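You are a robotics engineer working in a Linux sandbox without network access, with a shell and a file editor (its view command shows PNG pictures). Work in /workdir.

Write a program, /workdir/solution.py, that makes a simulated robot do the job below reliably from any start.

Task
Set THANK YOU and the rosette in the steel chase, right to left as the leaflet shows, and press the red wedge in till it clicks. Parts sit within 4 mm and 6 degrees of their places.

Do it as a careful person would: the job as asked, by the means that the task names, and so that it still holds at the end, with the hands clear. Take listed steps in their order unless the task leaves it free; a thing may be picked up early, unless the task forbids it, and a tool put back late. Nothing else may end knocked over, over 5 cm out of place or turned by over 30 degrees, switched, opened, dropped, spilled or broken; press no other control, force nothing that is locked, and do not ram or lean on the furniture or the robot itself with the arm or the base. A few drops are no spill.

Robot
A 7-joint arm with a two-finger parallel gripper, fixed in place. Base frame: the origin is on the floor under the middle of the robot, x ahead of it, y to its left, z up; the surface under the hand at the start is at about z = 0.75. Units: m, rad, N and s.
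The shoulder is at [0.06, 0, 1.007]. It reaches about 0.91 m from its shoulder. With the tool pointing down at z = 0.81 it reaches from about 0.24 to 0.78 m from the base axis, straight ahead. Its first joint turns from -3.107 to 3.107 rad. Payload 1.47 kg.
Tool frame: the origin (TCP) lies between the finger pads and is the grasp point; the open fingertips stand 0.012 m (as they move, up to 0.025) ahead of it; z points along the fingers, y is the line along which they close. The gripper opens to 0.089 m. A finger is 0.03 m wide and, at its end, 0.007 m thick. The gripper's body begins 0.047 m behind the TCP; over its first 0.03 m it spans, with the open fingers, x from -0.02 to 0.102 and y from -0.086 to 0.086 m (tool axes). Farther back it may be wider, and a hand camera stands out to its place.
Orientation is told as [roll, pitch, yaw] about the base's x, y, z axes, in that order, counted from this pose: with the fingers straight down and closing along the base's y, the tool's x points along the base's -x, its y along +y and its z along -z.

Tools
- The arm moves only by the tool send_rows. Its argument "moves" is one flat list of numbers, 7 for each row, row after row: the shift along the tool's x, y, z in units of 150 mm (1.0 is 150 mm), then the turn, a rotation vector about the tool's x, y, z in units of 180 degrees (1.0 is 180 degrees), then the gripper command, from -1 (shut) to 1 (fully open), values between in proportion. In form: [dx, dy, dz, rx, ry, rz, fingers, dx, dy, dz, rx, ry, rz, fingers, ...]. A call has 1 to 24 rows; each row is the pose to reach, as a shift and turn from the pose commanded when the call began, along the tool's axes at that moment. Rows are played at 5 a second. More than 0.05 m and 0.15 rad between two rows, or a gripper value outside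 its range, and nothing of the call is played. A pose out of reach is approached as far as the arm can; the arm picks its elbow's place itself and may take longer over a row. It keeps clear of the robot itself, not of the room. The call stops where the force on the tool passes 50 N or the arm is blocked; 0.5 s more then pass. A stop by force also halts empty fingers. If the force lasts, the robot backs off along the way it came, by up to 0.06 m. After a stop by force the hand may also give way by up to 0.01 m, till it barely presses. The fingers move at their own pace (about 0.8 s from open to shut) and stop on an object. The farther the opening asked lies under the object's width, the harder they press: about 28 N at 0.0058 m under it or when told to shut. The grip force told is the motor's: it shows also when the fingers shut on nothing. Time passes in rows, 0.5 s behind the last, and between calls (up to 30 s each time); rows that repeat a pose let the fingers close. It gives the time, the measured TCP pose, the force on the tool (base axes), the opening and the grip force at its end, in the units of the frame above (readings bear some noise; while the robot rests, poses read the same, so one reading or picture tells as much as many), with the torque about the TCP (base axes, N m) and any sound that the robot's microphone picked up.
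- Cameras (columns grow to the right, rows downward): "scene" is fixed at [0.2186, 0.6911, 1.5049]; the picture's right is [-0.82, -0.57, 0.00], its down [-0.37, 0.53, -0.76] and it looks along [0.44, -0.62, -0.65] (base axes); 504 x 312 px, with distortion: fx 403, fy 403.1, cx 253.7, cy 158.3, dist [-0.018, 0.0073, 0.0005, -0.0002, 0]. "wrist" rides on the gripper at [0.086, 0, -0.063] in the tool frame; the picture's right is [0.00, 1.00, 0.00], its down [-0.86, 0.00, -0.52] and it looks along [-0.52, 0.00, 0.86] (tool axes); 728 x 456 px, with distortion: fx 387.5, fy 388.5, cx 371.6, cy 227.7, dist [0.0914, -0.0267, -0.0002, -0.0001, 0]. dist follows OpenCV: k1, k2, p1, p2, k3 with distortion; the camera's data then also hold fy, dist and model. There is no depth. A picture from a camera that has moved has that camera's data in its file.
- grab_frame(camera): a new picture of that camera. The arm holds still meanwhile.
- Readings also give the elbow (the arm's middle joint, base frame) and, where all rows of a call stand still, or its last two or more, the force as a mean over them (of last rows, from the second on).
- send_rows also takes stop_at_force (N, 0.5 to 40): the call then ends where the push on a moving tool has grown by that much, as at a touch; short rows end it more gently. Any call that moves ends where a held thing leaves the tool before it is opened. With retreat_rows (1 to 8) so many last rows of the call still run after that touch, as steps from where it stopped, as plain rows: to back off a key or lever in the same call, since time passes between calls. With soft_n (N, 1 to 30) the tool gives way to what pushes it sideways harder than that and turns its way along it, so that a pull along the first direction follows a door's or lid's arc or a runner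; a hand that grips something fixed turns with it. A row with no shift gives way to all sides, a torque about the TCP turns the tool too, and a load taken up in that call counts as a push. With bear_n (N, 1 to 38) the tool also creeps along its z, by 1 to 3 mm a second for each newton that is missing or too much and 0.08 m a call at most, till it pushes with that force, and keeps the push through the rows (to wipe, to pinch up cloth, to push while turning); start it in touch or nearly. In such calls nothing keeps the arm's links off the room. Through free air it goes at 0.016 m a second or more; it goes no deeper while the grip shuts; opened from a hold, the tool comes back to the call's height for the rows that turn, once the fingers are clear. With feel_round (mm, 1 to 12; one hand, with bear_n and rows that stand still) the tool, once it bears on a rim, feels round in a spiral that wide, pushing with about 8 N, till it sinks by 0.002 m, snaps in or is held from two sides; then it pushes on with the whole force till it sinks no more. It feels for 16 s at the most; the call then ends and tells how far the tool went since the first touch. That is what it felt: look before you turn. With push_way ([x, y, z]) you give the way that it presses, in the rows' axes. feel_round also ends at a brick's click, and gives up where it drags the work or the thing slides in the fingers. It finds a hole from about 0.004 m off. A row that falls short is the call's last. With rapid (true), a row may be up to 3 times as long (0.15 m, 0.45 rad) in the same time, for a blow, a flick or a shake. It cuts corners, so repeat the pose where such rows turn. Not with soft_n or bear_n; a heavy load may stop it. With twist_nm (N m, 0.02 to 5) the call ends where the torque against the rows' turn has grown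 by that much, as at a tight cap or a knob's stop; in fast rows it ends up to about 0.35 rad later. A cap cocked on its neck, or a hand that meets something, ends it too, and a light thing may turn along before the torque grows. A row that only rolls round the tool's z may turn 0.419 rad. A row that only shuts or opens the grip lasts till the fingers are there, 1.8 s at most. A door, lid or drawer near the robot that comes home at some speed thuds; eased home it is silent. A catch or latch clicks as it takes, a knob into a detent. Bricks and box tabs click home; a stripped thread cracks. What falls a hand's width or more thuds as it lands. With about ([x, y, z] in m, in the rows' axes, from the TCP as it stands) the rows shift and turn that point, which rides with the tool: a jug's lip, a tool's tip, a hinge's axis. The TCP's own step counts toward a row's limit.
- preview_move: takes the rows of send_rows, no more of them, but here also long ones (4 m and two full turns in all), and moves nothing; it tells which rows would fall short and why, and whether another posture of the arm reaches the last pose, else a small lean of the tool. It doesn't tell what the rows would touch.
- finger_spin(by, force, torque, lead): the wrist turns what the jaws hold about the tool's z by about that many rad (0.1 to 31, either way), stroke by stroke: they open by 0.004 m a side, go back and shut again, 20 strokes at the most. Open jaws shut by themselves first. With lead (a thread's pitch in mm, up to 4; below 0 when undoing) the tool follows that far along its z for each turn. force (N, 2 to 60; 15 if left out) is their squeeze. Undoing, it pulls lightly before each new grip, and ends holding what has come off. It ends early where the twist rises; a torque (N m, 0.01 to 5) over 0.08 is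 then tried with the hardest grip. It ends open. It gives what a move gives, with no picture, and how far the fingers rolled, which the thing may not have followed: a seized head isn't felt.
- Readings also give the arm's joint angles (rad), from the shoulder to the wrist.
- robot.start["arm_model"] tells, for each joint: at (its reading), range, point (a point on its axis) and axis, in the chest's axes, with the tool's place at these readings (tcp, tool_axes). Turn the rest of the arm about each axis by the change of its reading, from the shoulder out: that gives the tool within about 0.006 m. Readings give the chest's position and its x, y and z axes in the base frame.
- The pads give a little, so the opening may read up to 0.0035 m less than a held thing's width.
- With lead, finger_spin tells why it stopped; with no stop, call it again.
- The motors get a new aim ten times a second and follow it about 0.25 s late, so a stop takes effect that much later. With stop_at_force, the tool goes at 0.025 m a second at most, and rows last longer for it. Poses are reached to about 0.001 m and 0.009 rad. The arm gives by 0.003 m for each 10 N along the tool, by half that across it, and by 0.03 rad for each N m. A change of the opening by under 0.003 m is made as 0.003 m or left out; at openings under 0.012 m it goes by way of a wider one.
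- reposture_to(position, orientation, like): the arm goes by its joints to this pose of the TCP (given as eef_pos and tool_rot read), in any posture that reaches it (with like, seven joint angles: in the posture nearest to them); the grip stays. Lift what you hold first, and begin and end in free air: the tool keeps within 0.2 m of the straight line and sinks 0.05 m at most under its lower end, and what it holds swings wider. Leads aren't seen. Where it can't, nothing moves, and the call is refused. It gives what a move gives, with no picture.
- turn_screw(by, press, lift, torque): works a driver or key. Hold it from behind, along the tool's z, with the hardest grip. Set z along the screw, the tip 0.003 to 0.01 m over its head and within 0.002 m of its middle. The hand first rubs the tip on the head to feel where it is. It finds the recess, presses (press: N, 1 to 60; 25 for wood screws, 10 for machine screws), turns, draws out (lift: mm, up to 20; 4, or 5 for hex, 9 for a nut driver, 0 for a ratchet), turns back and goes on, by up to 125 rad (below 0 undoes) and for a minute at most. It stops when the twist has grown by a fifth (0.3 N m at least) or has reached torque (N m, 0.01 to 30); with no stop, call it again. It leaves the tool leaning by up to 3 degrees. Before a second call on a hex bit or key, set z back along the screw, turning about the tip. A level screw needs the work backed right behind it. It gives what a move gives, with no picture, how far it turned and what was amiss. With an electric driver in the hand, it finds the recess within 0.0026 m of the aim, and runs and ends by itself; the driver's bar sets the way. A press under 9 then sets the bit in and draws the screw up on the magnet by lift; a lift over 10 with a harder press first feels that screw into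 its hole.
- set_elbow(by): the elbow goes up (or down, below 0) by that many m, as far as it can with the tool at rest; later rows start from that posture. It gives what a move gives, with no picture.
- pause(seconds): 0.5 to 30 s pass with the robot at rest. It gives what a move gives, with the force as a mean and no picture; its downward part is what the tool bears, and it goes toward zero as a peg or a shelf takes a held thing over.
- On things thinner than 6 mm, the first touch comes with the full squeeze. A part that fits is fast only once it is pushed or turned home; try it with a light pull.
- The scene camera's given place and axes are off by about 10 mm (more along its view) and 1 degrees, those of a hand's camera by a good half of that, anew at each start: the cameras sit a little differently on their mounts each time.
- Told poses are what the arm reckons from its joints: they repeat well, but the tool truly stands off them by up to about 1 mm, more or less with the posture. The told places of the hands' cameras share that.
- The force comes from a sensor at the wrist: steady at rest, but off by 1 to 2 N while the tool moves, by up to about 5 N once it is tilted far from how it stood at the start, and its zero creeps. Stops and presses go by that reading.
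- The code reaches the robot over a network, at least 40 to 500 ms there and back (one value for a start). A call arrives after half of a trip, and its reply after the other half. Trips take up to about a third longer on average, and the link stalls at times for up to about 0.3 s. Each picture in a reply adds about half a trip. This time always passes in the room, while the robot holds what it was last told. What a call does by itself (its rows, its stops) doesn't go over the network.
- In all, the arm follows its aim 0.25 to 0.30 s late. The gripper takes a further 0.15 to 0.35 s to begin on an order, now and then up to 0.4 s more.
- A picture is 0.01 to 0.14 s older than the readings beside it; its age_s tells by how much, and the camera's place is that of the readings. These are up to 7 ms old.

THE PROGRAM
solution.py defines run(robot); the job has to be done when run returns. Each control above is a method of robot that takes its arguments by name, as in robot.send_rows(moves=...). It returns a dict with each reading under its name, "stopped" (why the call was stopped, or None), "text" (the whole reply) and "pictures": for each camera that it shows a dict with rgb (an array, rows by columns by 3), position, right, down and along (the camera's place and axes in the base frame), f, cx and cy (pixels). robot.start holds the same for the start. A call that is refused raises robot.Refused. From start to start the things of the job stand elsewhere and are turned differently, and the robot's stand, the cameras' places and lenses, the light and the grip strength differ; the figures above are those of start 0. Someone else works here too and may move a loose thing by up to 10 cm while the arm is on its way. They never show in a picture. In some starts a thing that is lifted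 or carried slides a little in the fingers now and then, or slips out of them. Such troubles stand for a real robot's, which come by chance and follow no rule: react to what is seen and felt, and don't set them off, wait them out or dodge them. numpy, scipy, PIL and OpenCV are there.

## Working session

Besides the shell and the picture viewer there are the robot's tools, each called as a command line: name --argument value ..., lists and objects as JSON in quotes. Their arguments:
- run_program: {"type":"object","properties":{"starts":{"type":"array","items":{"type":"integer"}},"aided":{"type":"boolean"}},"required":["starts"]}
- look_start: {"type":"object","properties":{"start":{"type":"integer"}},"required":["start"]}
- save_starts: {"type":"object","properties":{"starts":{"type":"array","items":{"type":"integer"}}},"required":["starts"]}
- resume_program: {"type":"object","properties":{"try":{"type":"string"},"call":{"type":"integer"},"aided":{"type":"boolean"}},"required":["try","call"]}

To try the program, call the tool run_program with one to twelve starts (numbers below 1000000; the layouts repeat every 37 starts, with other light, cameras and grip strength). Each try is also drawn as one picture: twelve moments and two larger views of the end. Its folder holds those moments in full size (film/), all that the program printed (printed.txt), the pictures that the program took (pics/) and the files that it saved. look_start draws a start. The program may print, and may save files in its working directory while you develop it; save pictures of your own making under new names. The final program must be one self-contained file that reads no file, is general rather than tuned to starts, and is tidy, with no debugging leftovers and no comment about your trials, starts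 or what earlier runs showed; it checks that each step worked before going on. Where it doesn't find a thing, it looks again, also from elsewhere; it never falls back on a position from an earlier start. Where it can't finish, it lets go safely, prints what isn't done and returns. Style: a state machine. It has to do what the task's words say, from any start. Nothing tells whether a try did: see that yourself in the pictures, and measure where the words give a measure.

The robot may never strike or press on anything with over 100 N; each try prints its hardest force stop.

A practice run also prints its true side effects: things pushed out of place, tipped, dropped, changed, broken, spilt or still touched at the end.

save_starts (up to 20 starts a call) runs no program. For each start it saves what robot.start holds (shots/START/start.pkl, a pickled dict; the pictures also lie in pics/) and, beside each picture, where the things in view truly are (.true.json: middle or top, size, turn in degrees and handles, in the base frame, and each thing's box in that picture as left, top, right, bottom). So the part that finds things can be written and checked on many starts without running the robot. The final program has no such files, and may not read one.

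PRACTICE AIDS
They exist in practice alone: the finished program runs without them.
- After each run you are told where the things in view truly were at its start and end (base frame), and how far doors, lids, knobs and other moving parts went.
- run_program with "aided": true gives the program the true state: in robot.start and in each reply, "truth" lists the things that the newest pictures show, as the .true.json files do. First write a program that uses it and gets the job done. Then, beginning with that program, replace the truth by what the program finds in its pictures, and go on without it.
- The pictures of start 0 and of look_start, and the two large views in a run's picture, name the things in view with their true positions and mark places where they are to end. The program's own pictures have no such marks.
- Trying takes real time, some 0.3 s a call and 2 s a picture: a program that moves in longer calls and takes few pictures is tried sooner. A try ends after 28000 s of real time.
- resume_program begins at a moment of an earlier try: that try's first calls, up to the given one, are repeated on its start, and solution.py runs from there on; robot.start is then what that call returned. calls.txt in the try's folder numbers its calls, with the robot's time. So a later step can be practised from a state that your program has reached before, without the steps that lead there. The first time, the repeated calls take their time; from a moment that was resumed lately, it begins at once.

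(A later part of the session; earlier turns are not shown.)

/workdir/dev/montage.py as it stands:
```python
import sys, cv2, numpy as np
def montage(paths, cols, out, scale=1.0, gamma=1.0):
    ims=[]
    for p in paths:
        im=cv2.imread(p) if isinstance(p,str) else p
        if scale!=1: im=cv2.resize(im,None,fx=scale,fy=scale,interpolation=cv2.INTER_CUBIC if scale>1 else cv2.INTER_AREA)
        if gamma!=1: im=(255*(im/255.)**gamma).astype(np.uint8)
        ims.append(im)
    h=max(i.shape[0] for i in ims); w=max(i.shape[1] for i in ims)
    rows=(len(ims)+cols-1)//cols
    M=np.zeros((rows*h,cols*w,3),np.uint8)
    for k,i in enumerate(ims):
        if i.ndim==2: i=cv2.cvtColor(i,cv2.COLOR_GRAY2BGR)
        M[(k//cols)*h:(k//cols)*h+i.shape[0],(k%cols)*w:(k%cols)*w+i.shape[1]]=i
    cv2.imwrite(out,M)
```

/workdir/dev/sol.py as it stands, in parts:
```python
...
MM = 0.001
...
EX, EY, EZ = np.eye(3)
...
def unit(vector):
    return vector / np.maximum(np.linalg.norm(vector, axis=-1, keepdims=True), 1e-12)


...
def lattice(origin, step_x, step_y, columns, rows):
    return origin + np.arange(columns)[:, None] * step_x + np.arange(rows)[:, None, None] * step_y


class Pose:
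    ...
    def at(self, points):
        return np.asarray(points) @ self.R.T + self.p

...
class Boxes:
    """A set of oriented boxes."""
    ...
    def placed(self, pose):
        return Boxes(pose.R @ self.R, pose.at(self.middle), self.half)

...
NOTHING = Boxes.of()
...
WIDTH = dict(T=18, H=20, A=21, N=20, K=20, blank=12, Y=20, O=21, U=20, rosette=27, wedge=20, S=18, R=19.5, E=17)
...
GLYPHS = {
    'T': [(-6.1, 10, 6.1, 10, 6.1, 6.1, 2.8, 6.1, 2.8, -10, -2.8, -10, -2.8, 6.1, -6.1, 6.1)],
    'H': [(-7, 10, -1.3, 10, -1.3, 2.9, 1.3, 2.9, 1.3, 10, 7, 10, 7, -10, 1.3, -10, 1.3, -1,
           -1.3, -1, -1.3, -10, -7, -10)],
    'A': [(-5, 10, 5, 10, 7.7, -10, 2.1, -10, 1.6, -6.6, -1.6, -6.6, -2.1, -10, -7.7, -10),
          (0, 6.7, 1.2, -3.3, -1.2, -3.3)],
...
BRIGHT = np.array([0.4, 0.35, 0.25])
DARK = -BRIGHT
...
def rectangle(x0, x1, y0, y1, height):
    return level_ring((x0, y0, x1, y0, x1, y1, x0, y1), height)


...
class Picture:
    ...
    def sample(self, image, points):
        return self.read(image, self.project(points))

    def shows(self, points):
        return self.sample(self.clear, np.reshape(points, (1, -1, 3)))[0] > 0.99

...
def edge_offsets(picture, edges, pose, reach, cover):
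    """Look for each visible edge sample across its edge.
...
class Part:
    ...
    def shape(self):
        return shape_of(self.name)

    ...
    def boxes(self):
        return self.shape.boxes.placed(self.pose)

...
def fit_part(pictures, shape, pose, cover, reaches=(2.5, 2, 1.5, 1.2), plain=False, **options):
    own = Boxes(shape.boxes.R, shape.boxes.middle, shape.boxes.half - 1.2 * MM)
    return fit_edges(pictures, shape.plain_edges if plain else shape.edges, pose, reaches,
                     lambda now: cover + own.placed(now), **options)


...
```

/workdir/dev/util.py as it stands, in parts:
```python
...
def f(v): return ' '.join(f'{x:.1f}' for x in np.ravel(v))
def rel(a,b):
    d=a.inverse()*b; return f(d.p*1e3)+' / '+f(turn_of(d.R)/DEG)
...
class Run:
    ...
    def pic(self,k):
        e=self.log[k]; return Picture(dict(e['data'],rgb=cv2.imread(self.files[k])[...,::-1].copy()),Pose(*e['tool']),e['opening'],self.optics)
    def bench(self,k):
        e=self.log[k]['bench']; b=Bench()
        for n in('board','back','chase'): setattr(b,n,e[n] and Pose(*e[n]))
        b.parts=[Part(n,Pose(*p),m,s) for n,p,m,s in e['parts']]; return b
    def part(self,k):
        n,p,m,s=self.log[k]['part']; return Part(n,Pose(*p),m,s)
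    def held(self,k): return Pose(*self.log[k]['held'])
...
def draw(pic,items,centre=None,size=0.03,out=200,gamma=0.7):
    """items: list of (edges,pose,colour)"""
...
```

```bash
cd /workdir; grep -v "grip" runs/016_start1/log.txt | sed -n '/^653s pick/,$p' | grep -v "fit_chase.* 0\.[89]" | cut -c1-150 | sed 's/stopped in row//; s/the force on the tool changed by as much as was asked; the commanded pose now lies on the row.s line, as far along as the tool got/FORCE/' | tr '\n' '~' | sed 's/~    pic /  #/g' | tr '~' '\n'
```

```text
653s pick Y J3=0.2  #72
      fit_again Y m0.89 @581.0 105.8 769.6 t1 y-91 [true Y d0.5 t0 y-90] 0.1 -0.3 -0.0 / 0.0 0.0 -0.3
671s align Y J3=0.4  #73
      fit_held Y m0.76 @427.9 117.5 816.2 t1 y-119 [true Y d1.0 t1 y-119] 1.0 0.1 -0.1 / -0.0 0.9 0.0
679s insert Y J3=0.4  #74
      fit_held Y m0.88 @430.0 120.8 782.6 t6 y-119 [true Y d3.7 t1 y-119] -3.3 1.0 3.2 / 0.0 -5.5 -0.0
    STOP  9: the force on the tool changed by as much as was asked; the commanded pose now lies on the row's line, as far along as the t
    STOP  3: the force on the tool changed by as much as was asked; the commanded pose now lies on the row's line, as far along as the t
700s check_set Y J3=0.4  #75
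      fit_in_line None Y
702s study Y J3=0.4  #76  #77  #78
      Y m1.20 @427.4 116.9 765.6 t1 y-119 [true Y d0.6 t0 y-119]
721s choose Y J3=0.6
   move Y m1.20 @427.4 116.9 765.6 t1 y-119 [true Y d0.6 t0 y-119] sets cost 3.2 w 24/33 pitch -0>-0 tip 7.5 0.0 -3.0
721s pick Y J3=0.6  #79
      fit_again Y m0.68 @427.5 116.8 765.6 t1 y-118 [true Y d0.6 t0 y-119] -0.0 0.1 -0.0 / 0.0 0.0 0.9
735s align Y J3=0.5  #80
      fit_held Y m0.78 @427.6 117.7 816.9 t1 y-118 [true Y d0.5 t1 y-118] 0.2 0.0 -0.3 / -0.0 1.2 -0.0
743s insert Y J3=0.5  #81
      fit_held Y m0.87 @429.3 118.6 781.3 t6 y-119 [true Y d2.0 t1 y-119] -1.5 0.6 2.3 / -0.0 -5.4 -0.0
    STOP  10: the force on the tool changed by as much as was asked; the commanded pose now lies on the row's line, as far along as the 
    STOP  5: the force on the tool changed by as much as was asked; the commanded pose now lies on the row's line, as far along as the t
758s check_set Y J3=0.4  #82
      fit_in_line Y m0.78 @425.3 113.5 765.4 t0 y-119 [true Y d0.8 t0 y-119] -0.7 -0.3 -0.2 / 0.0 -0.3 -0.0
760s choose Y J3=0.4
   move O m1.24 @637.2 105.8 769.3 t1 y-90 [true O d0.8 t0 y-90] sets cost 2.6 w 24/33 pitch -0>0 tip -7.5 0.0 1.0
760s pick O J3=0.4  #83
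      fit_again O m0.85 @637.2 106.0 769.3 t1 y-89 [true O d0.7 t0 y-90] -0.2 0.0 -0.0 / -0.0 -0.0 0.6
776s align O J3=0.0  #84
      fit_held O m0.92 @438.3 135.8 817.5 t0 y-119 [true O d0.6 t1 y-118] -0.1 0.3 0.5 / 0.0 -0.1 0.0
783s insert O J3=0.0  #85
      fit_held O m0.90 @438.7 136.3 779.4 t1 y-119 [true O d0.8 t1 y-118] -0.3 0.0 0.0 / 0.0 0.3 -0.0
796s check_set O J3=0.0  #86
      fit_in_line O m0.89 @435.6 130.8 765.4 t1 y-119 [true O d0.8 t0 y-119] -0.1 0.2 -0.2 / -0.1 0.6 0.3
797s choose O J3=0.0
   move U m1.24 @638.4 -116.3 769.4 t1 y31 [true U d0.8 t0 y31] sets cost 2.6 w 24/33 pitch 0>-0 tip 7.5 0.0 1.0
797s pick U J3=0.0  #87
      fit_again U m0.89 @638.3 -116.1 769.4 t1 y30 [true U d0.7 t0 y31] 0.1 0.2 0.0 / 0.0 0.0 -0.6
809s align U J3=-0.2  #88
      fit_held U m0.87 @448.8 154.6 816.8 t0 y-119 [true U d0.5 t0 y-119] -0.2 0.0 0.3 / -0.0 -0.5 0.0
822s insert U J3=0.4  #89
      fit_held U m0.86 @447.7 154.5 779.3 t0 y-119 [true U d0.7 t0 y-119] -0.3 -0.0 0.4 / -0.0 -0.3 0.0
842s check_set U J3=0.4  #90
      fit_in_line U m0.69 @445.3 149.2 765.3 t1 y-119 [true U d1.1 t0 y-119] -0.3 -0.1 -0.3 / 0.2 -0.8 -0.5
844s choose U J3=0.4
   move rosette m1.15 @581.3 53.7 769.4 t1 y90 [true rosette d0.7 t0 y-90] sets cost 2.0 w 24/33 pitch -0>0 tip -4.5 0.0 1.0
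844s pick rosette J3=0.4  #91
      fit_again rosette m0.77 @581.0 53.5 769.4 t1 y90 [true rosette d0.8 t0 y-90] -0.2 0.2 -0.0 / -0.0 0.0 0.3
856s align rosette J3=0.3  #92
      fit_held rosette m0.79 @464.4 181.6 811.7 t6 y-119 [true rosette d9.5 t1 y61] -7.8 0.8 -5.2 / 0.0 5.9 -0.0
871s insert rosette J3=0.1  #93
      fit_held rosette m0.77 @460.6 176.2 779.9 t2 y-119 [true rosette d10.5 t6 y61] -1.0 -0.1 -1.0 / 0.0 2.2 0.0
    STOP  4: the force on the tool changed by as much as was asked; the commanded pose now lies on the row's line, as far along as the t
878s insert rosette J3=0.1  #94
      fit_held rosette m0.78 @459.7 175.3 778.9 t0 y-119 [true rosette d11.3 t8 y61] -0.4 0.0 -0.5 / 0.0 -0.2 -0.0
    STOP  5: the force on the tool changed by as much as was asked; the commanded pose now lies on the row's line, as far along as the t
896s insert rosette J3=0.1  #95
      fit_held rosette m0.77 @459.7 174.7 779.0 t1 y-119 [true rosette d11.4 t8 y61] -0.3 -0.3 -0.3 / 0.0 0.9 -0.0
    STOP  5: the force on the tool changed by as much as was asked; the commanded pose now lies on the row's line, as far along as the t
903s insert rosette J3=0.1  #96
      fit_held rosette m0.76 @459.0 175.0 778.7 t1 y-119 [true rosette d12.0 t9 y61] -0.1 0.2 0.3 / 0.0 0.4 -0.0
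    STOP  5: the force on the tool changed by as much as was asked; the commanded pose now lies on the row's line, as far along as the t
914s insert rosette J3=0.1  #97
      fit_held rosette m0.77 @460.3 174.4 778.6 t0 y-119 [true rosette d12.0 t9 y61] -0.0 -0.1 -0.0 / 0.0 -0.4 0.0
    STOP  5: the force on the tool changed by as much as was asked; the commanded pose now lies on the row's line, as far along as the t
920s insert rosette J3=0.1  #98
      fit_held rosette m0.77 @458.4 175.4 778.6 t0 y-119 [true rosette d12.0 t9 y61] 0.1 0.1 -0.3 / -0.0 -0.0 0.0
    STOP  5: the force on the tool changed by as much as was asked; the commanded pose now lies on the row's line, as far along as the t
931s insert rosette J3=0.1  #99
      fit_held rosette m0.77 @459.0 175.2 778.5 t1 y-119 [true rosette d12.2 t9 y61] 0.1 -0.4 -0.2 / 0.0 0.3 -0.0
    STOP  5: the force on the tool changed by as much as was asked; the commanded pose now lies on the row's line, as far along as the t
938s insert rosette J3=0.1
938s put_aside rosette J3=0.1
940s park rosette J3=0.1
957s study rosette J3=-0.3  #100  #101  #102
      rosette? m1.23 @459.5 -64.5 762.0 t0 y65 [true rosette d0.7 t0 y-116]
971s choose rosette J3=-0.1
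   move rosette? m1.23 @459.5 -64.5 762.0 t0 y65 [true rosette d0.7 t0 y-116] to 455.0 -75.0 761.6 up 0.0 0.0 1.0 cost 1.0 w 24/33 pitch 0>0 tip 0.0 0
971s pick rosette J3=-0.1  #103
      fit_again rosette? m0.59 @460.1 -63.6 762.0 t0 y66 [true rosette d1.2 t0 y-116] 1.0 -0.2 -0.0 / 0.0 -0.0 1.6
992s park rosette J3=-0.1
1003s study rosette J3=-0.1  #104  #105  #106
      rosette m1.07 @455.4 -76.1 761.4 t1 y-115 [true rosette d0.7 t0 y-115]
1016s choose rosette J3=-0.0
   move rosette m1.07 @455.4 -76.1 761.4 t1 y-115 [true rosette d0.7 t0 y-115] sets cost 2.0 w 24/33 pitch 0>0 tip -4.5 0.0 1.0
1016s pick rosette J3=-0.0  #107
      fit_again rosette m0.68 @455.5 -75.9 761.4 t1 y-116 [true rosette d0.7 t0 y-115] -0.1 -0.0 0.0 / -0.0 0.0 -1.5
1030s align rosette J3=-0.0  #108
      fit_held rosette m0.77 @463.2 180.5 810.9 t5 y-119 [true rosette d8.2 t1 y-119] -6.3 0.6 -5.6 / 0.0 5.2 -0.0
1040s insert rosette J3=0.3  #109
      fit_held rosette m0.81 @459.4 174.1 780.0 t1 y-119 [true rosette d7.3 t4 y-119] 0.7 -0.0 1.1 / -0.0 -1.1 0.0
1043s put_aside rosette J3=0.2
1046s park rosette J3=0.3
1063s study rosette J3=-0.1  #110  #111  #112
      rosette m1.13 @459.9 -65.1 761.8 t1 y76 [true rosette d0.3 t0 y66]
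1077s choose rosette J3=0.1
   move rosette m1.13 @459.9 -65.1 761.8 t1 y76 [true rosette d0.3 t0 y66] sets cost 2.0 w 24/33 pitch 1>0 tip -4.5 0.0 1.0
1077s pick rosette J3=0.1  #113
      fit_again rosette m0.67 @460.2 -65.5 761.8 t1 y69 [true rosette d0.6 t0 y66] -0.3 -0.4 -0.0 / -0.1 0.1 -6.3
1100s align rosette J3=-0.1  #114
      fit_held rosette m0.77 @463.5 180.8 811.8 t7 y-119 [true rosette d9.8 t0 y-119] -6.9 0.3 -5.7 / 0.0 7.3 -0.0
1116s insert rosette J3=0.2  #115
      fit_held rosette m0.77 @460.1 175.7 778.6 t2 y-119 [true rosette d10.8 t7 y-119] -0.9 0.2 -0.7 / -0.0 1.5 -0.0
    STOP  5: the force on the tool changed by as much as was asked; the commanded pose now lies on the row's line, as far along as the t
1125s insert rosette J3=0.2  #116
      fit_held rosette m0.76 @460.2 174.8 778.7 t1 y-119 [true rosette d11.5 t9 y-119] -0.4 0.1 -0.6 / 0.0 0.9 0.0
    STOP  5: the force on the tool changed by as much as was asked; the commanded pose now lies on the row's line, as far along as the t
1136s insert rosette J3=0.2  #117
      fit_held rosette m0.75 @459.5 174.8 778.6 t0 y-119 [true rosette d11.7 t10 y-119] -0.3 -0.1 -0.1 / -0.0 -0.0 0.0
    STOP  5: the force on the tool changed by as much as was asked; the commanded pose now lies on the row's line, as far along as the t
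1144s insert rosette J3=0.2  #118
      fit_held rosette m0.76 @460.0 175.0 778.3 t0 y-119 [true rosette d12.2 t10 y-119] -0.1 -0.1 0.0 / 0.0 0.1 -0.0
    STOP  5: the force on the tool changed by as much as was asked; the commanded pose now lies on the row's line, as far along as the t
1161s insert rosette J3=0.2  #119
      fit_held rosette m0.76 @460.0 174.0 778.4 t0 y-119 [true rosette d12.2 t10 y-119] 0.1 0.1 -0.1 / 0.0 -0.1 -0.0
    STOP  5: the force on the tool changed by as much as was asked; the commanded pose now lies on the row's line, as far along as the t
1167s insert rosette J3=0.2  #120
      fit_held rosette m0.76 @459.3 175.2 778.3 t1 y-119 [true rosette d12.0 t10 y-119] -0.2 0.1 -0.1 / -0.0 0.5 0.0
    STOP  5: the force on the tool changed by as much as was asked; the commanded pose now lies on the row's line, as far along as the t
1175s insert rosette J3=0.2  #121
      fit_held rosette m0.77 @459.3 174.5 779.0 t0 y-119 [true rosette d11.9 t10 y-119] 0.1 -0.1 -0.1 / 0.0 -0.2 -0.0
    STOP  5: the force on the tool changed by as much as was asked; the commanded pose now lies on the row's line, as far along as the t
1182s insert rosette J3=0.2
1182s put_aside rosette J3=0.2
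1184s park rosette J3=0.2
1201s study rosette J3=-0.1  #122  #123  #124
      rosette m1.08 @460.7 -65.7 761.5 t1 y-114 [true rosette d0.9 t0 y66]
   cpu 3
1215s choose rosette J3=0.1
   move rosette m1.08 @460.7 -65.7 761.5 t1 y-114 [true rosette d0.9 t0 y66] sets cost 2.0 w 24/33 pitch 0>0 tip -4.5 0.0 1.0
1215s pick rosette J3=0.1  #125
      fit_again rosette m0.68 @460.7 -65.9 761.5 t1 y-116 [true rosette d0.9 t0 y66] 0.1 0.1 0.0 / -0.0 0.0 -1.5
1230s align rosette J3=0.0  #126
      fit_held rosette m0.75 @462.9 179.6 812.8 t3 y-119 [true rosette d5.6 t1 y61] -5.3 0.4 -3.6 / -0.0 3.2 0.0
1239s insert rosette J3=0.3  #127
      fit_held rosette m0.81 @461.6 177.6 775.8 t4 y-119 [true rosette d10.7 t3 y61] -3.4 -0.1 -3.5 / -0.0 3.3 0.0
    STOP  4: the force on the tool changed by as much as was asked; the commanded pose now lies on the row's line, as far along as the t
1253s check_set rosette J3=0.3  #128
      fit_in_line rosette m0.76 @457.4 169.9 763.0 t0 y-118 [true rosette d3.4 t0 y61] -0.5 0.4 -2.6 / -0.5 -0.2 0.5
1254s choose rosette J3=0.3
1254s check_line rosette J3=0.3  #129  #130
      fit_in_line T m0.69 @371.0 13.7 766.0 t2 y-119 [true T d1.3 t0 y-119] -0.6 -0.1 0.4 / -1.6 0.8 -0.4
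      fit_in_line H m0.69 @380.7 30.0 766.1 t1 y-119 [true H d0.7 t0 y-119] -0.3 0.5 0.5 / -0.0 0.7 0.1
      fit_in_line A m0.63 @390.5 48.0 765.8 t1 y-118 [true A d0.6 t0 y-119] -0.1 0.5 0.2 / 0.5 1.1 0.4
      fit_in_line N m0.63 @400.2 65.9 766.0 t0 y-119 [true N d0.2 t0 y-119] 0.3 0.3 0.4 / -0.1 0.2 0.3
      fit_in_line K m0.67 @409.9 83.3 765.7 t0 y-119 [true K d1.0 t0 y-119] 0.6 0.4 0.1 / 0.4 0.2 0.0
      fit_in_line blank m0.65 @416.0 96.0 763.6 t2 y-119 [true blank d1.5 t0 y-119] 2.7 -0.3 -0.2 / -1.4 -1.0 -0.1
      fit_in_line Y m0.76 @424.8 111.9 765.8 t1 y-119 [true Y d0.8 t0 y-119] 0.7 -0.3 0.2 / 0.3 1.2 -0.0
      fit_in_line O m0.67 @434.7 129.7 765.6 t1 y-119 [true O d1.0 t0 y-119] 1.1 -0.1 -0.0 / 0.4 0.7 0.1
      fit_in_line U m0.78 @445.0 147.5 765.5 t1 y-119 [true U d1.2 t0 y-119] 1.2 0.3 -0.1 / 0.1 1.0 0.1
      fit_in_line rosette m0.69 @457.2 169.2 764.6 t2 y-120 [true rosette d1.8 t0 y61] 0.0 0.5 -1.0 / 1.7 1.3 -0.8
      fit_in_line None wedge
      T m0.69 @371.0 13.7 766.0 t2 y-119 [true T d1.3 t0 y-119]
      H m0.69 @380.7 30.0 766.1 t1 y-119 [true H d0.7 t0 y-119]
      A m0.63 @390.5 48.0 765.8 t1 y-118 [true A d0.6 t0 y-119]
      N m0.63 @400.2 65.9 766.0 t0 y-119 [true N d0.2 t0 y-119]
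      K m0.67 @409.9 83.3 765.7 t0 y-119 [true K d1.0 t0 y-119]
      blank m0.65 @416.0 96.0 763.6 t2 y-119 [true blank d1.5 t0 y-119]
      Y m0.76 @424.8 111.9 765.8 t1 y-119 [true Y d0.8 t0 y-119]
      O m0.67 @434.7 129.7 765.6 t1 y-119 [true O d1.0 t0 y-119]
      U m0.78 @445.0 147.5 765.5 t1 y-119 [true U d1.2 t0 y-119]
      rosette m0.69 @457.2 169.2 764.6 t2 y-120 [true rosette d1.8 t0 y61]
1265s choose rosette J3=0.4
1265s study wedge J3=0.4  #131  #132  #133
      wedge m0.93 @581.0 -102.2 775.7 t1 y-91 [true wedge d0.4 t0 y-90]
1286s choose wedge J3=0.6
   move wedge m0.93 @581.0 -102.2 775.7 t1 y-91 [true wedge d0.4 t0 y-90] sets cost 2.5 w 16/25 pitch 0>0 tip 0.0 0.0 -7.0
1286s pick wedge J3=0.6  #134
      fit_again wedge m0.77 @581.2 -102.2 775.7 t1 y-90 [true wedge d0.4 t0 y-90] 0.0 0.2 -0.0 / 0.0 0.0 0.3
1303s align wedge J3=0.2
    STOP  7: the held thing left the tool; the commanded pose is now the measured one heard None at 511.7 77.4 855.4 F 1.0 0.6 0.2 w 0.0
  EXC Snag  [('align', 1664), ('travel', 1443)]
1307s recover wedge J3=0.3
1307s study wedge J3=0.3  #135  #136  #137
      wedge m0.97 @536.1 92.4 761.7 t90 y-6 [true wedge d0.7 t90 y173]
1321s choose wedge J3=0.5
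   move wedge m0.97 @536.1 92.4 761.7 t90 y-6 [true wedge d0.7 t90 y173] to 455.0 -75.0 767.8 up 0.0 -0.0 1.0 cost 14.6 w 20/29 pitch -23>68 tip -4.5 
1321s pick wedge J3=0.5  #138
      fit_again wedge m0.86 @536.1 91.7 761.7 t90 y-6 [true wedge d1.3 t90 y173] 0.0 0.0 -0.7 / 0.0 -0.2 -0.0
1335s park wedge J3=0.4
1349s study wedge J3=0.4  #139  #140  #141  #142  #143  #144
      wedge m0.95 @455.7 -75.8 768.0 t0 y-25 [true wedge d0.4 t0 y155]
   cpu 6
1381s choose wedge J3=0.1
   move wedge m0.95 @455.7 -75.8 768.0 t0 y-25 [true wedge d0.4 t0 y155] sets cost 2.5 w 16/25 pitch 0>0 tip 0.0 0.0 -7.0
1381s pick wedge J3=0.1  #145
      fit_again wedge m0.78 @456.0 -75.8 768.0 t0 y-25 [true wedge d0.2 t0 y155] 0.4 0.1 -0.0 / -0.0 0.0 -0.1
1400s align wedge J3=0.2  #146
      fit_held wedge m0.80 @469.8 191.2 822.8 t1 y-119 [true wedge d1.1 t1 y61] -1.0 0.2 -0.5 / 0.0 -1.5 -0.0
1413s insert wedge J3=0.6  #147
      fit_held wedge m0.62 @468.6 190.2 798.4 t1 y-119 [true wedge d1.7 t2 y61] -0.1 0.1 -0.7 / -0.0 1.0 -0.0
    STOP  20: the force on the tool changed by as much as was asked; the commanded pose now lies on the row's line, as far along as the 
1422s insert wedge J3=0.6  #148
      fit_held wedge m0.65 @468.5 191.3 798.7 t1 y-119 [true wedge d1.4 t1 y62] -0.5 -0.1 0.0 / 0.0 -0.4 0.0
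1442s check_set wedge J3=0.6  #149
      fit_in_line wedge m0.65 @468.3 191.1 772.7 t0 y-118 [true wedge d0.4 t0 y62] -0.3 -0.3 0.9 / -0.2 -0.3 0.8
1444s choose wedge J3=0.6
1444s press wedge J3=0.6
    STOP  14: the force on the tool changed by as much as was asked; the commanded pose now lies on the row's line, as far along as the 
1455s inspect wedge J3=0.6  #150  #151
      fit_in_line T m0.72 @370.6 13.6 765.9 t1 y-119 [true T d0.9 t0 y-119] -0.2 -0.2 0.3 / -1.3 0.2 -0.1
      fit_in_line H m0.69 @380.6 30.0 766.2 t1 y-119 [true H d0.6 t0 y-119] -0.2 0.7 0.6 / 0.4 0.8 0.2
      fit_in_line A m0.65 @390.4 48.2 765.8 t2 y-119 [true A d0.5 t0 y-119] -0.1 0.5 0.2 / 0.5 1.8 -0.0
      fit_in_line N m0.69 @400.1 66.0 766.0 t1 y-119 [true N d0.1 t0 y-119] 0.2 0.4 0.4 / 0.4 0.8 0.2
      fit_in_line K m0.70 @409.9 83.3 765.9 t1 y-119 [true K d0.9 t0 y-119] 0.6 0.6 0.3 / 1.0 0.5 0.2
      fit_in_line None blank
      T m0.72 @370.6 13.6 765.9 t1 y-119 [true T d0.9 t0 y-119]
      H m0.69 @380.6 30.0 766.2 t1 y-119 [true H d0.6 t0 y-119]
      A m0.65 @390.4 48.2 765.8 t2 y-119 [true A d0.5 t0 y-119]
      N m0.69 @400.1 66.0 766.0 t1 y-119 [true N d0.1 t0 y-119]
      K m0.70 @409.9 83.3 765.9 t1 y-119 [true K d0.9 t0 y-119]
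1466s finish wedge J3=0.6
t=1468 pics=152 cpu=92 {'survey': 1, 'reposture': 2, 'choose': 30, 'pick': 23, 'align': 17, 'exc': 2, 'recover': 2, 'study': 17, 'park': 8, 'insert': 
```

```bash
cd /workdir/dev; cat > v1.py <<'E'
from util import *
import sys
R=Run((int(sys.argv[1]),int(sys.argv[2]))); ims=[]
for k in map(int,sys.argv[3:]):
    p=R.pic(k); part=R.part(k); pose=p.tool*R.held(k)
    ims.append(draw(p,[],pose.p,0.035,350)); ims.append(draw(p,[(part.shape.edges,pose,(0,255,0))],pose.p,0.035,350))
montage(ims,4,'m1.png')
E
python3 v1.py 16 1 74 92 108 146
```

```text
(no output)
```

View /workdir/dev/m1.png

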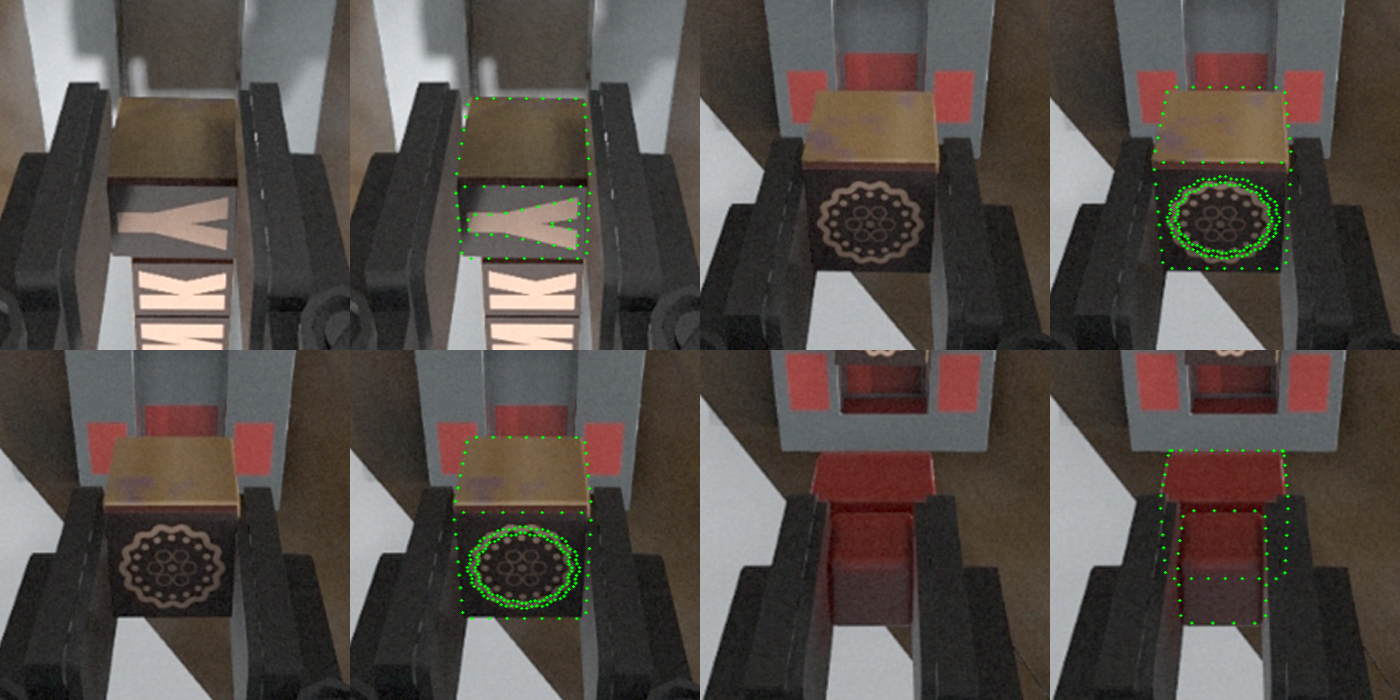

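```bash
cd /workdir/dev; cat > v2.py <<'E'
from util import *
R=Run((16,1)); ims=[]; seen={}
for k,e in enumerate(R.log):
    if e['state']=='align' and e['part'][0] not in seen: seen[e['part'][0]]=k
for n,k in seen.items():
    p=R.pic(k); part=R.part(k); pose=p.tool*R.held(k)
    if n not in GLYPHS: continue
    fr=np.zeros((6,3)); fr[:3,0]=p.tool.R[:,1]; fr[:3,1]=unit(np.cross(p.tool.R[:,1],pose.p-p.eye)); fr[3:,2]=p.tool.R[:,1]
    q,s=fit_part([p],part.shape,pose,NOTHING,freedom=fr,firmness=(2,2))
    print(n,k,rel(pose,q),round(s,2))
    N=330; st=0.1*MM
    im=p.sample(p.raw.astype(np.float32),q.at(lattice(np.array([-16.45,16.45,11.6])*MM,EX*st,-EY*st,N,N)))[...,::-1]
    im=(255*(im/im.max())**0.7).astype(np.uint8).copy()
    for ring in GLYPHS[n]:
        cv2.polylines(im,[np.round((np.reshape(ring,(-1,2))*(10,-10)+164.5)*16).astype(np.int32)],True,(0,255,0),1,cv2.LINE_AA,4)
    h=WIDTH[n]*5; cv2.rectangle(im,(int(165-h),45),(int(165+h),285),(255,255,0),1)
    ims.append(im)
montage(ims,5,'m1.png')
E
python3 v2.py
```

```text
T 31 -0.8 -0.1 0.7 / -0.0 -0.2 0.0 0.87
H 35 0.1 0.2 0.1 / -0.0 -0.0 -0.0 0.72
A 39 0.0 -0.2 0.0 / 0.0 0.3 0.0 0.79
N 58 0.0 0.0 0.0 / 0.0 0.2 -0.0 0.83
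K 62 -0.1 0.1 -0.1 / 0.0 0.4 -0.0 0.79
Y 73 0.4 0.2 0.4 / -0.0 0.3 0.0 0.77
O 84 -0.3 0.3 0.3 / -0.0 -0.1 0.0 0.91
U 88 0.1 0.0 0.1 / 0.0 -0.1 -0.0 0.86
rosette 92 -0.6 -0.0 0.5 / -0.0 0.2 0.0 0.64
```

View /workdir/dev/m1.png

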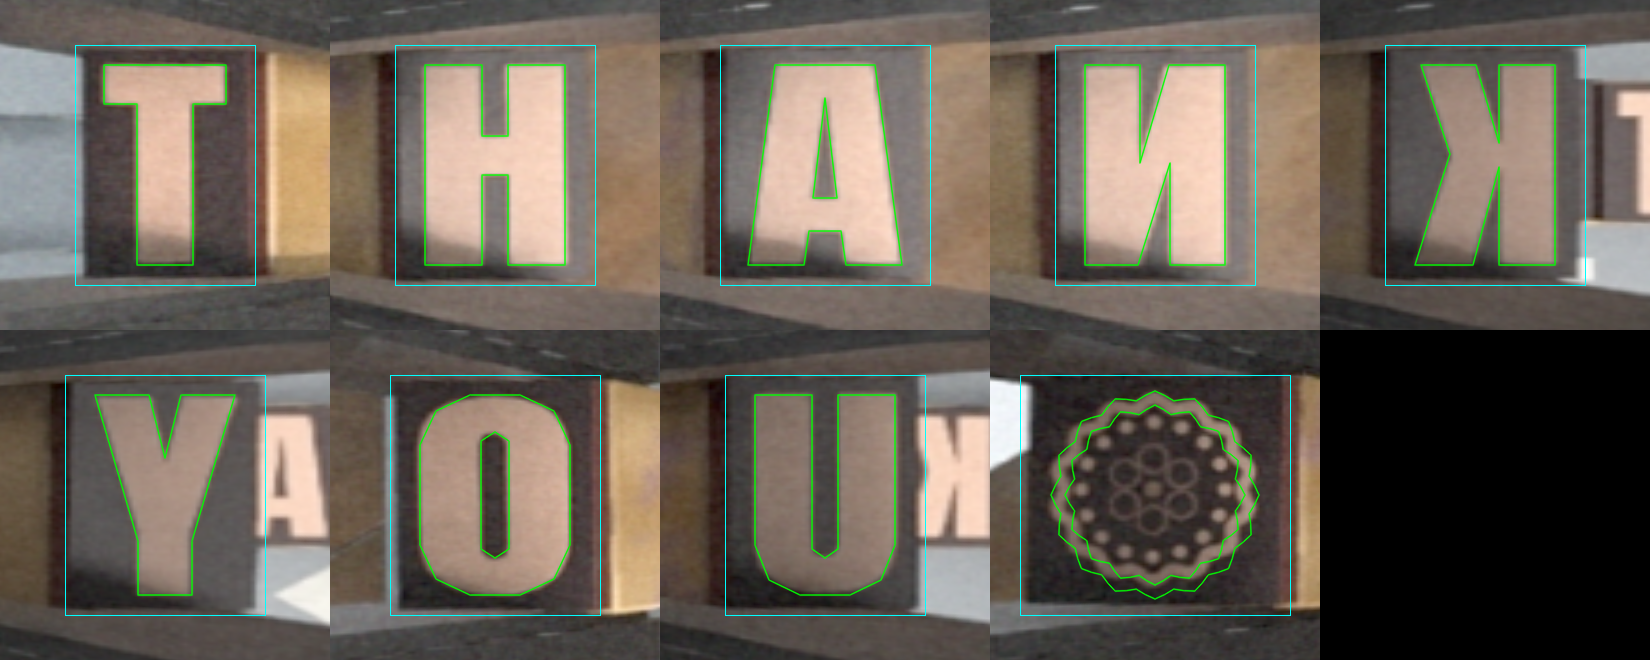

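```bash
cd /workdir/dev; cat > t12.py <<'E'
from util import *
from collections import defaultdict
R=Run((16,1)); acc=defaultdict(list)
def groups(sh):
    e=sh.edges; g=defaultdict(list)
    for i,r in enumerate(e):
        p=np.abs(r[:3])*1e3
        if (r[12:]==BRIGHT).all():
            if sh.name=='rosette': key=('ring','out' if r[3:6]@r[:3]>0 else 'in','x' if p[0]>1.7*p[1] else 'y' if p[1]>1.7*p[0] else 'd')
            else: key=('glyph',)
        elif (r[12:]==DARK).all(): key=('rim','x' if abs(r[3])>0.5 else 'y')
        else:
            along=np.abs(np.cross(r[6:9],r[3:6])).argmax()
            key=(sh.name if sh.name in('wedge','blank') else 'wood','xyz'[along],'z%.0f'%(r[2]*1e3) if along<2 else ('head' if r[2]>0.005 and sh.name=='wedge' else ''),'n'+'xyz'[np.abs(r[6:9]).argmax()])
        g[key].append(i)
    return g
k=0
while k<len(R.log)-2:
    if all(R.log[k+i]['state']=='study' for i in range(3)):
        P=[R.pic(k+i) for i in range(3)]; n=R.log[k]['part'][0]
        j=k+3
        while R.log[j]['state']=='study': j+=1
        part=next((p for p in R.bench(j).parts if p.name==n),None)
        if part and all(p.shows(part.pose.p)[0] for p in P):
            cover=R.bench(j).cover(); cover=cover[np.linalg.norm(cover.middle-part.pose.p,axis=1)>0.016]
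            pose,s=fit_part(P,part.shape,part.pose,cover,(1.5,1.2,1.2))
            own=Boxes(part.shape.boxes.R,part.shape.boxes.middle,part.shape.boxes.half-1.2*MM).placed(pose)
            for key,idx in groups(part.shape).items():
                for p in P:
                    _,o,c=edge_offsets(p,part.shape.edges[idx],pose,1.5*MM,cover+own); acc[key]+=list(o[c>5]*1e3)
        k+=3
    else: k+=1
for key in sorted(acc):
    if len(acc[key])>8: print(key,len(acc[key]),f(np.percentile(acc[key],[25,50,75])*10))
E
python3 t12.py
```

```text
('blank', 'x', 'z-10', 'nz') 9 -1.0 -0.8 1.7
('blank', 'x', 'z10', 'ny') 9 -5.2 -3.2 -0.6
('blank', 'y', 'z-10', 'nz') 21 -2.4 -1.0 -0.3
('blank', 'y', 'z10', 'nx') 19 -4.1 -2.3 -0.8
('blank', 'z', '', 'nx') 16 -6.4 -3.7 -0.4
('blank', 'z', '', 'ny') 17 -3.6 -1.6 -0.5
('glyph',) 362 -1.3 -0.1 1.0
('rim', 'x') 194 -0.6 1.3 2.7
('rim', 'y') 191 -1.2 0.3 4.3
('ring', 'in', 'd') 280 -1.9 0.8 4.5
('ring', 'in', 'x') 237 -3.7 0.2 2.6
('ring', 'in', 'y') 236 1.3 4.6 8.6
('ring', 'out', 'd') 284 -2.9 0.1 3.0
('ring', 'out', 'x') 240 -2.0 1.4 5.5
('ring', 'out', 'y') 237 -8.0 -3.5 -1.0
('wedge', 'x', 'z-18', 'ny') 33 -1.3 -0.2 0.8
('wedge', 'x', 'z18', 'nz') 40 -1.2 0.3 2.7
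('wedge', 'x', 'z5', 'ny') 16 -4.6 -1.7 1.3
('wedge', 'x', 'z5', 'nz') 42 -6.2 -3.0 9.1
('wedge', 'y', 'z-12', 'nx') 49 -1.4 -0.3 0.6
('wedge', 'y', 'z-18', 'nx') 14 2.1 5.0 7.7
('wedge', 'y', 'z18', 'nz') 48 -0.8 0.4 2.9
('wedge', 'y', 'z5', 'nx') 25 -1.7 -0.1 2.6
('wedge', 'y', 'z5', 'nz') 57 -7.0 -1.3 1.2
('wedge', 'z', '', 'nx') 48 -2.5 -0.5 1.0
('wedge', 'z', '', 'ny') 115 -1.9 -0.4 0.9
('wedge', 'z', 'head', 'nx') 25 -1.7 -0.5 2.9
('wedge', 'z', 'head', 'ny') 47 -2.9 -1.2 1.3
('wood', 'x', 'z-12', 'ny') 112 -2.0 -1.0 0.0
('wood', 'x', 'z-12', 'nz') 85 -4.2 -1.4 -0.1
('wood', 'x', 'z10', 'ny') 86 -8.5 -4.6 -2.9
('wood', 'y', 'z-12', 'nx') 144 -1.7 -0.7 0.7
('wood', 'y', 'z-12', 'nz') 89 -5.7 -3.0 -0.6
('wood', 'y', 'z10', 'nx') 117 -3.9 -1.9 -0.4
('wood', 'z', '', 'nx') 277 -1.8 0.7 2.6
('wood', 'z', '', 'ny') 199 -1.6 0.0 1.5
```

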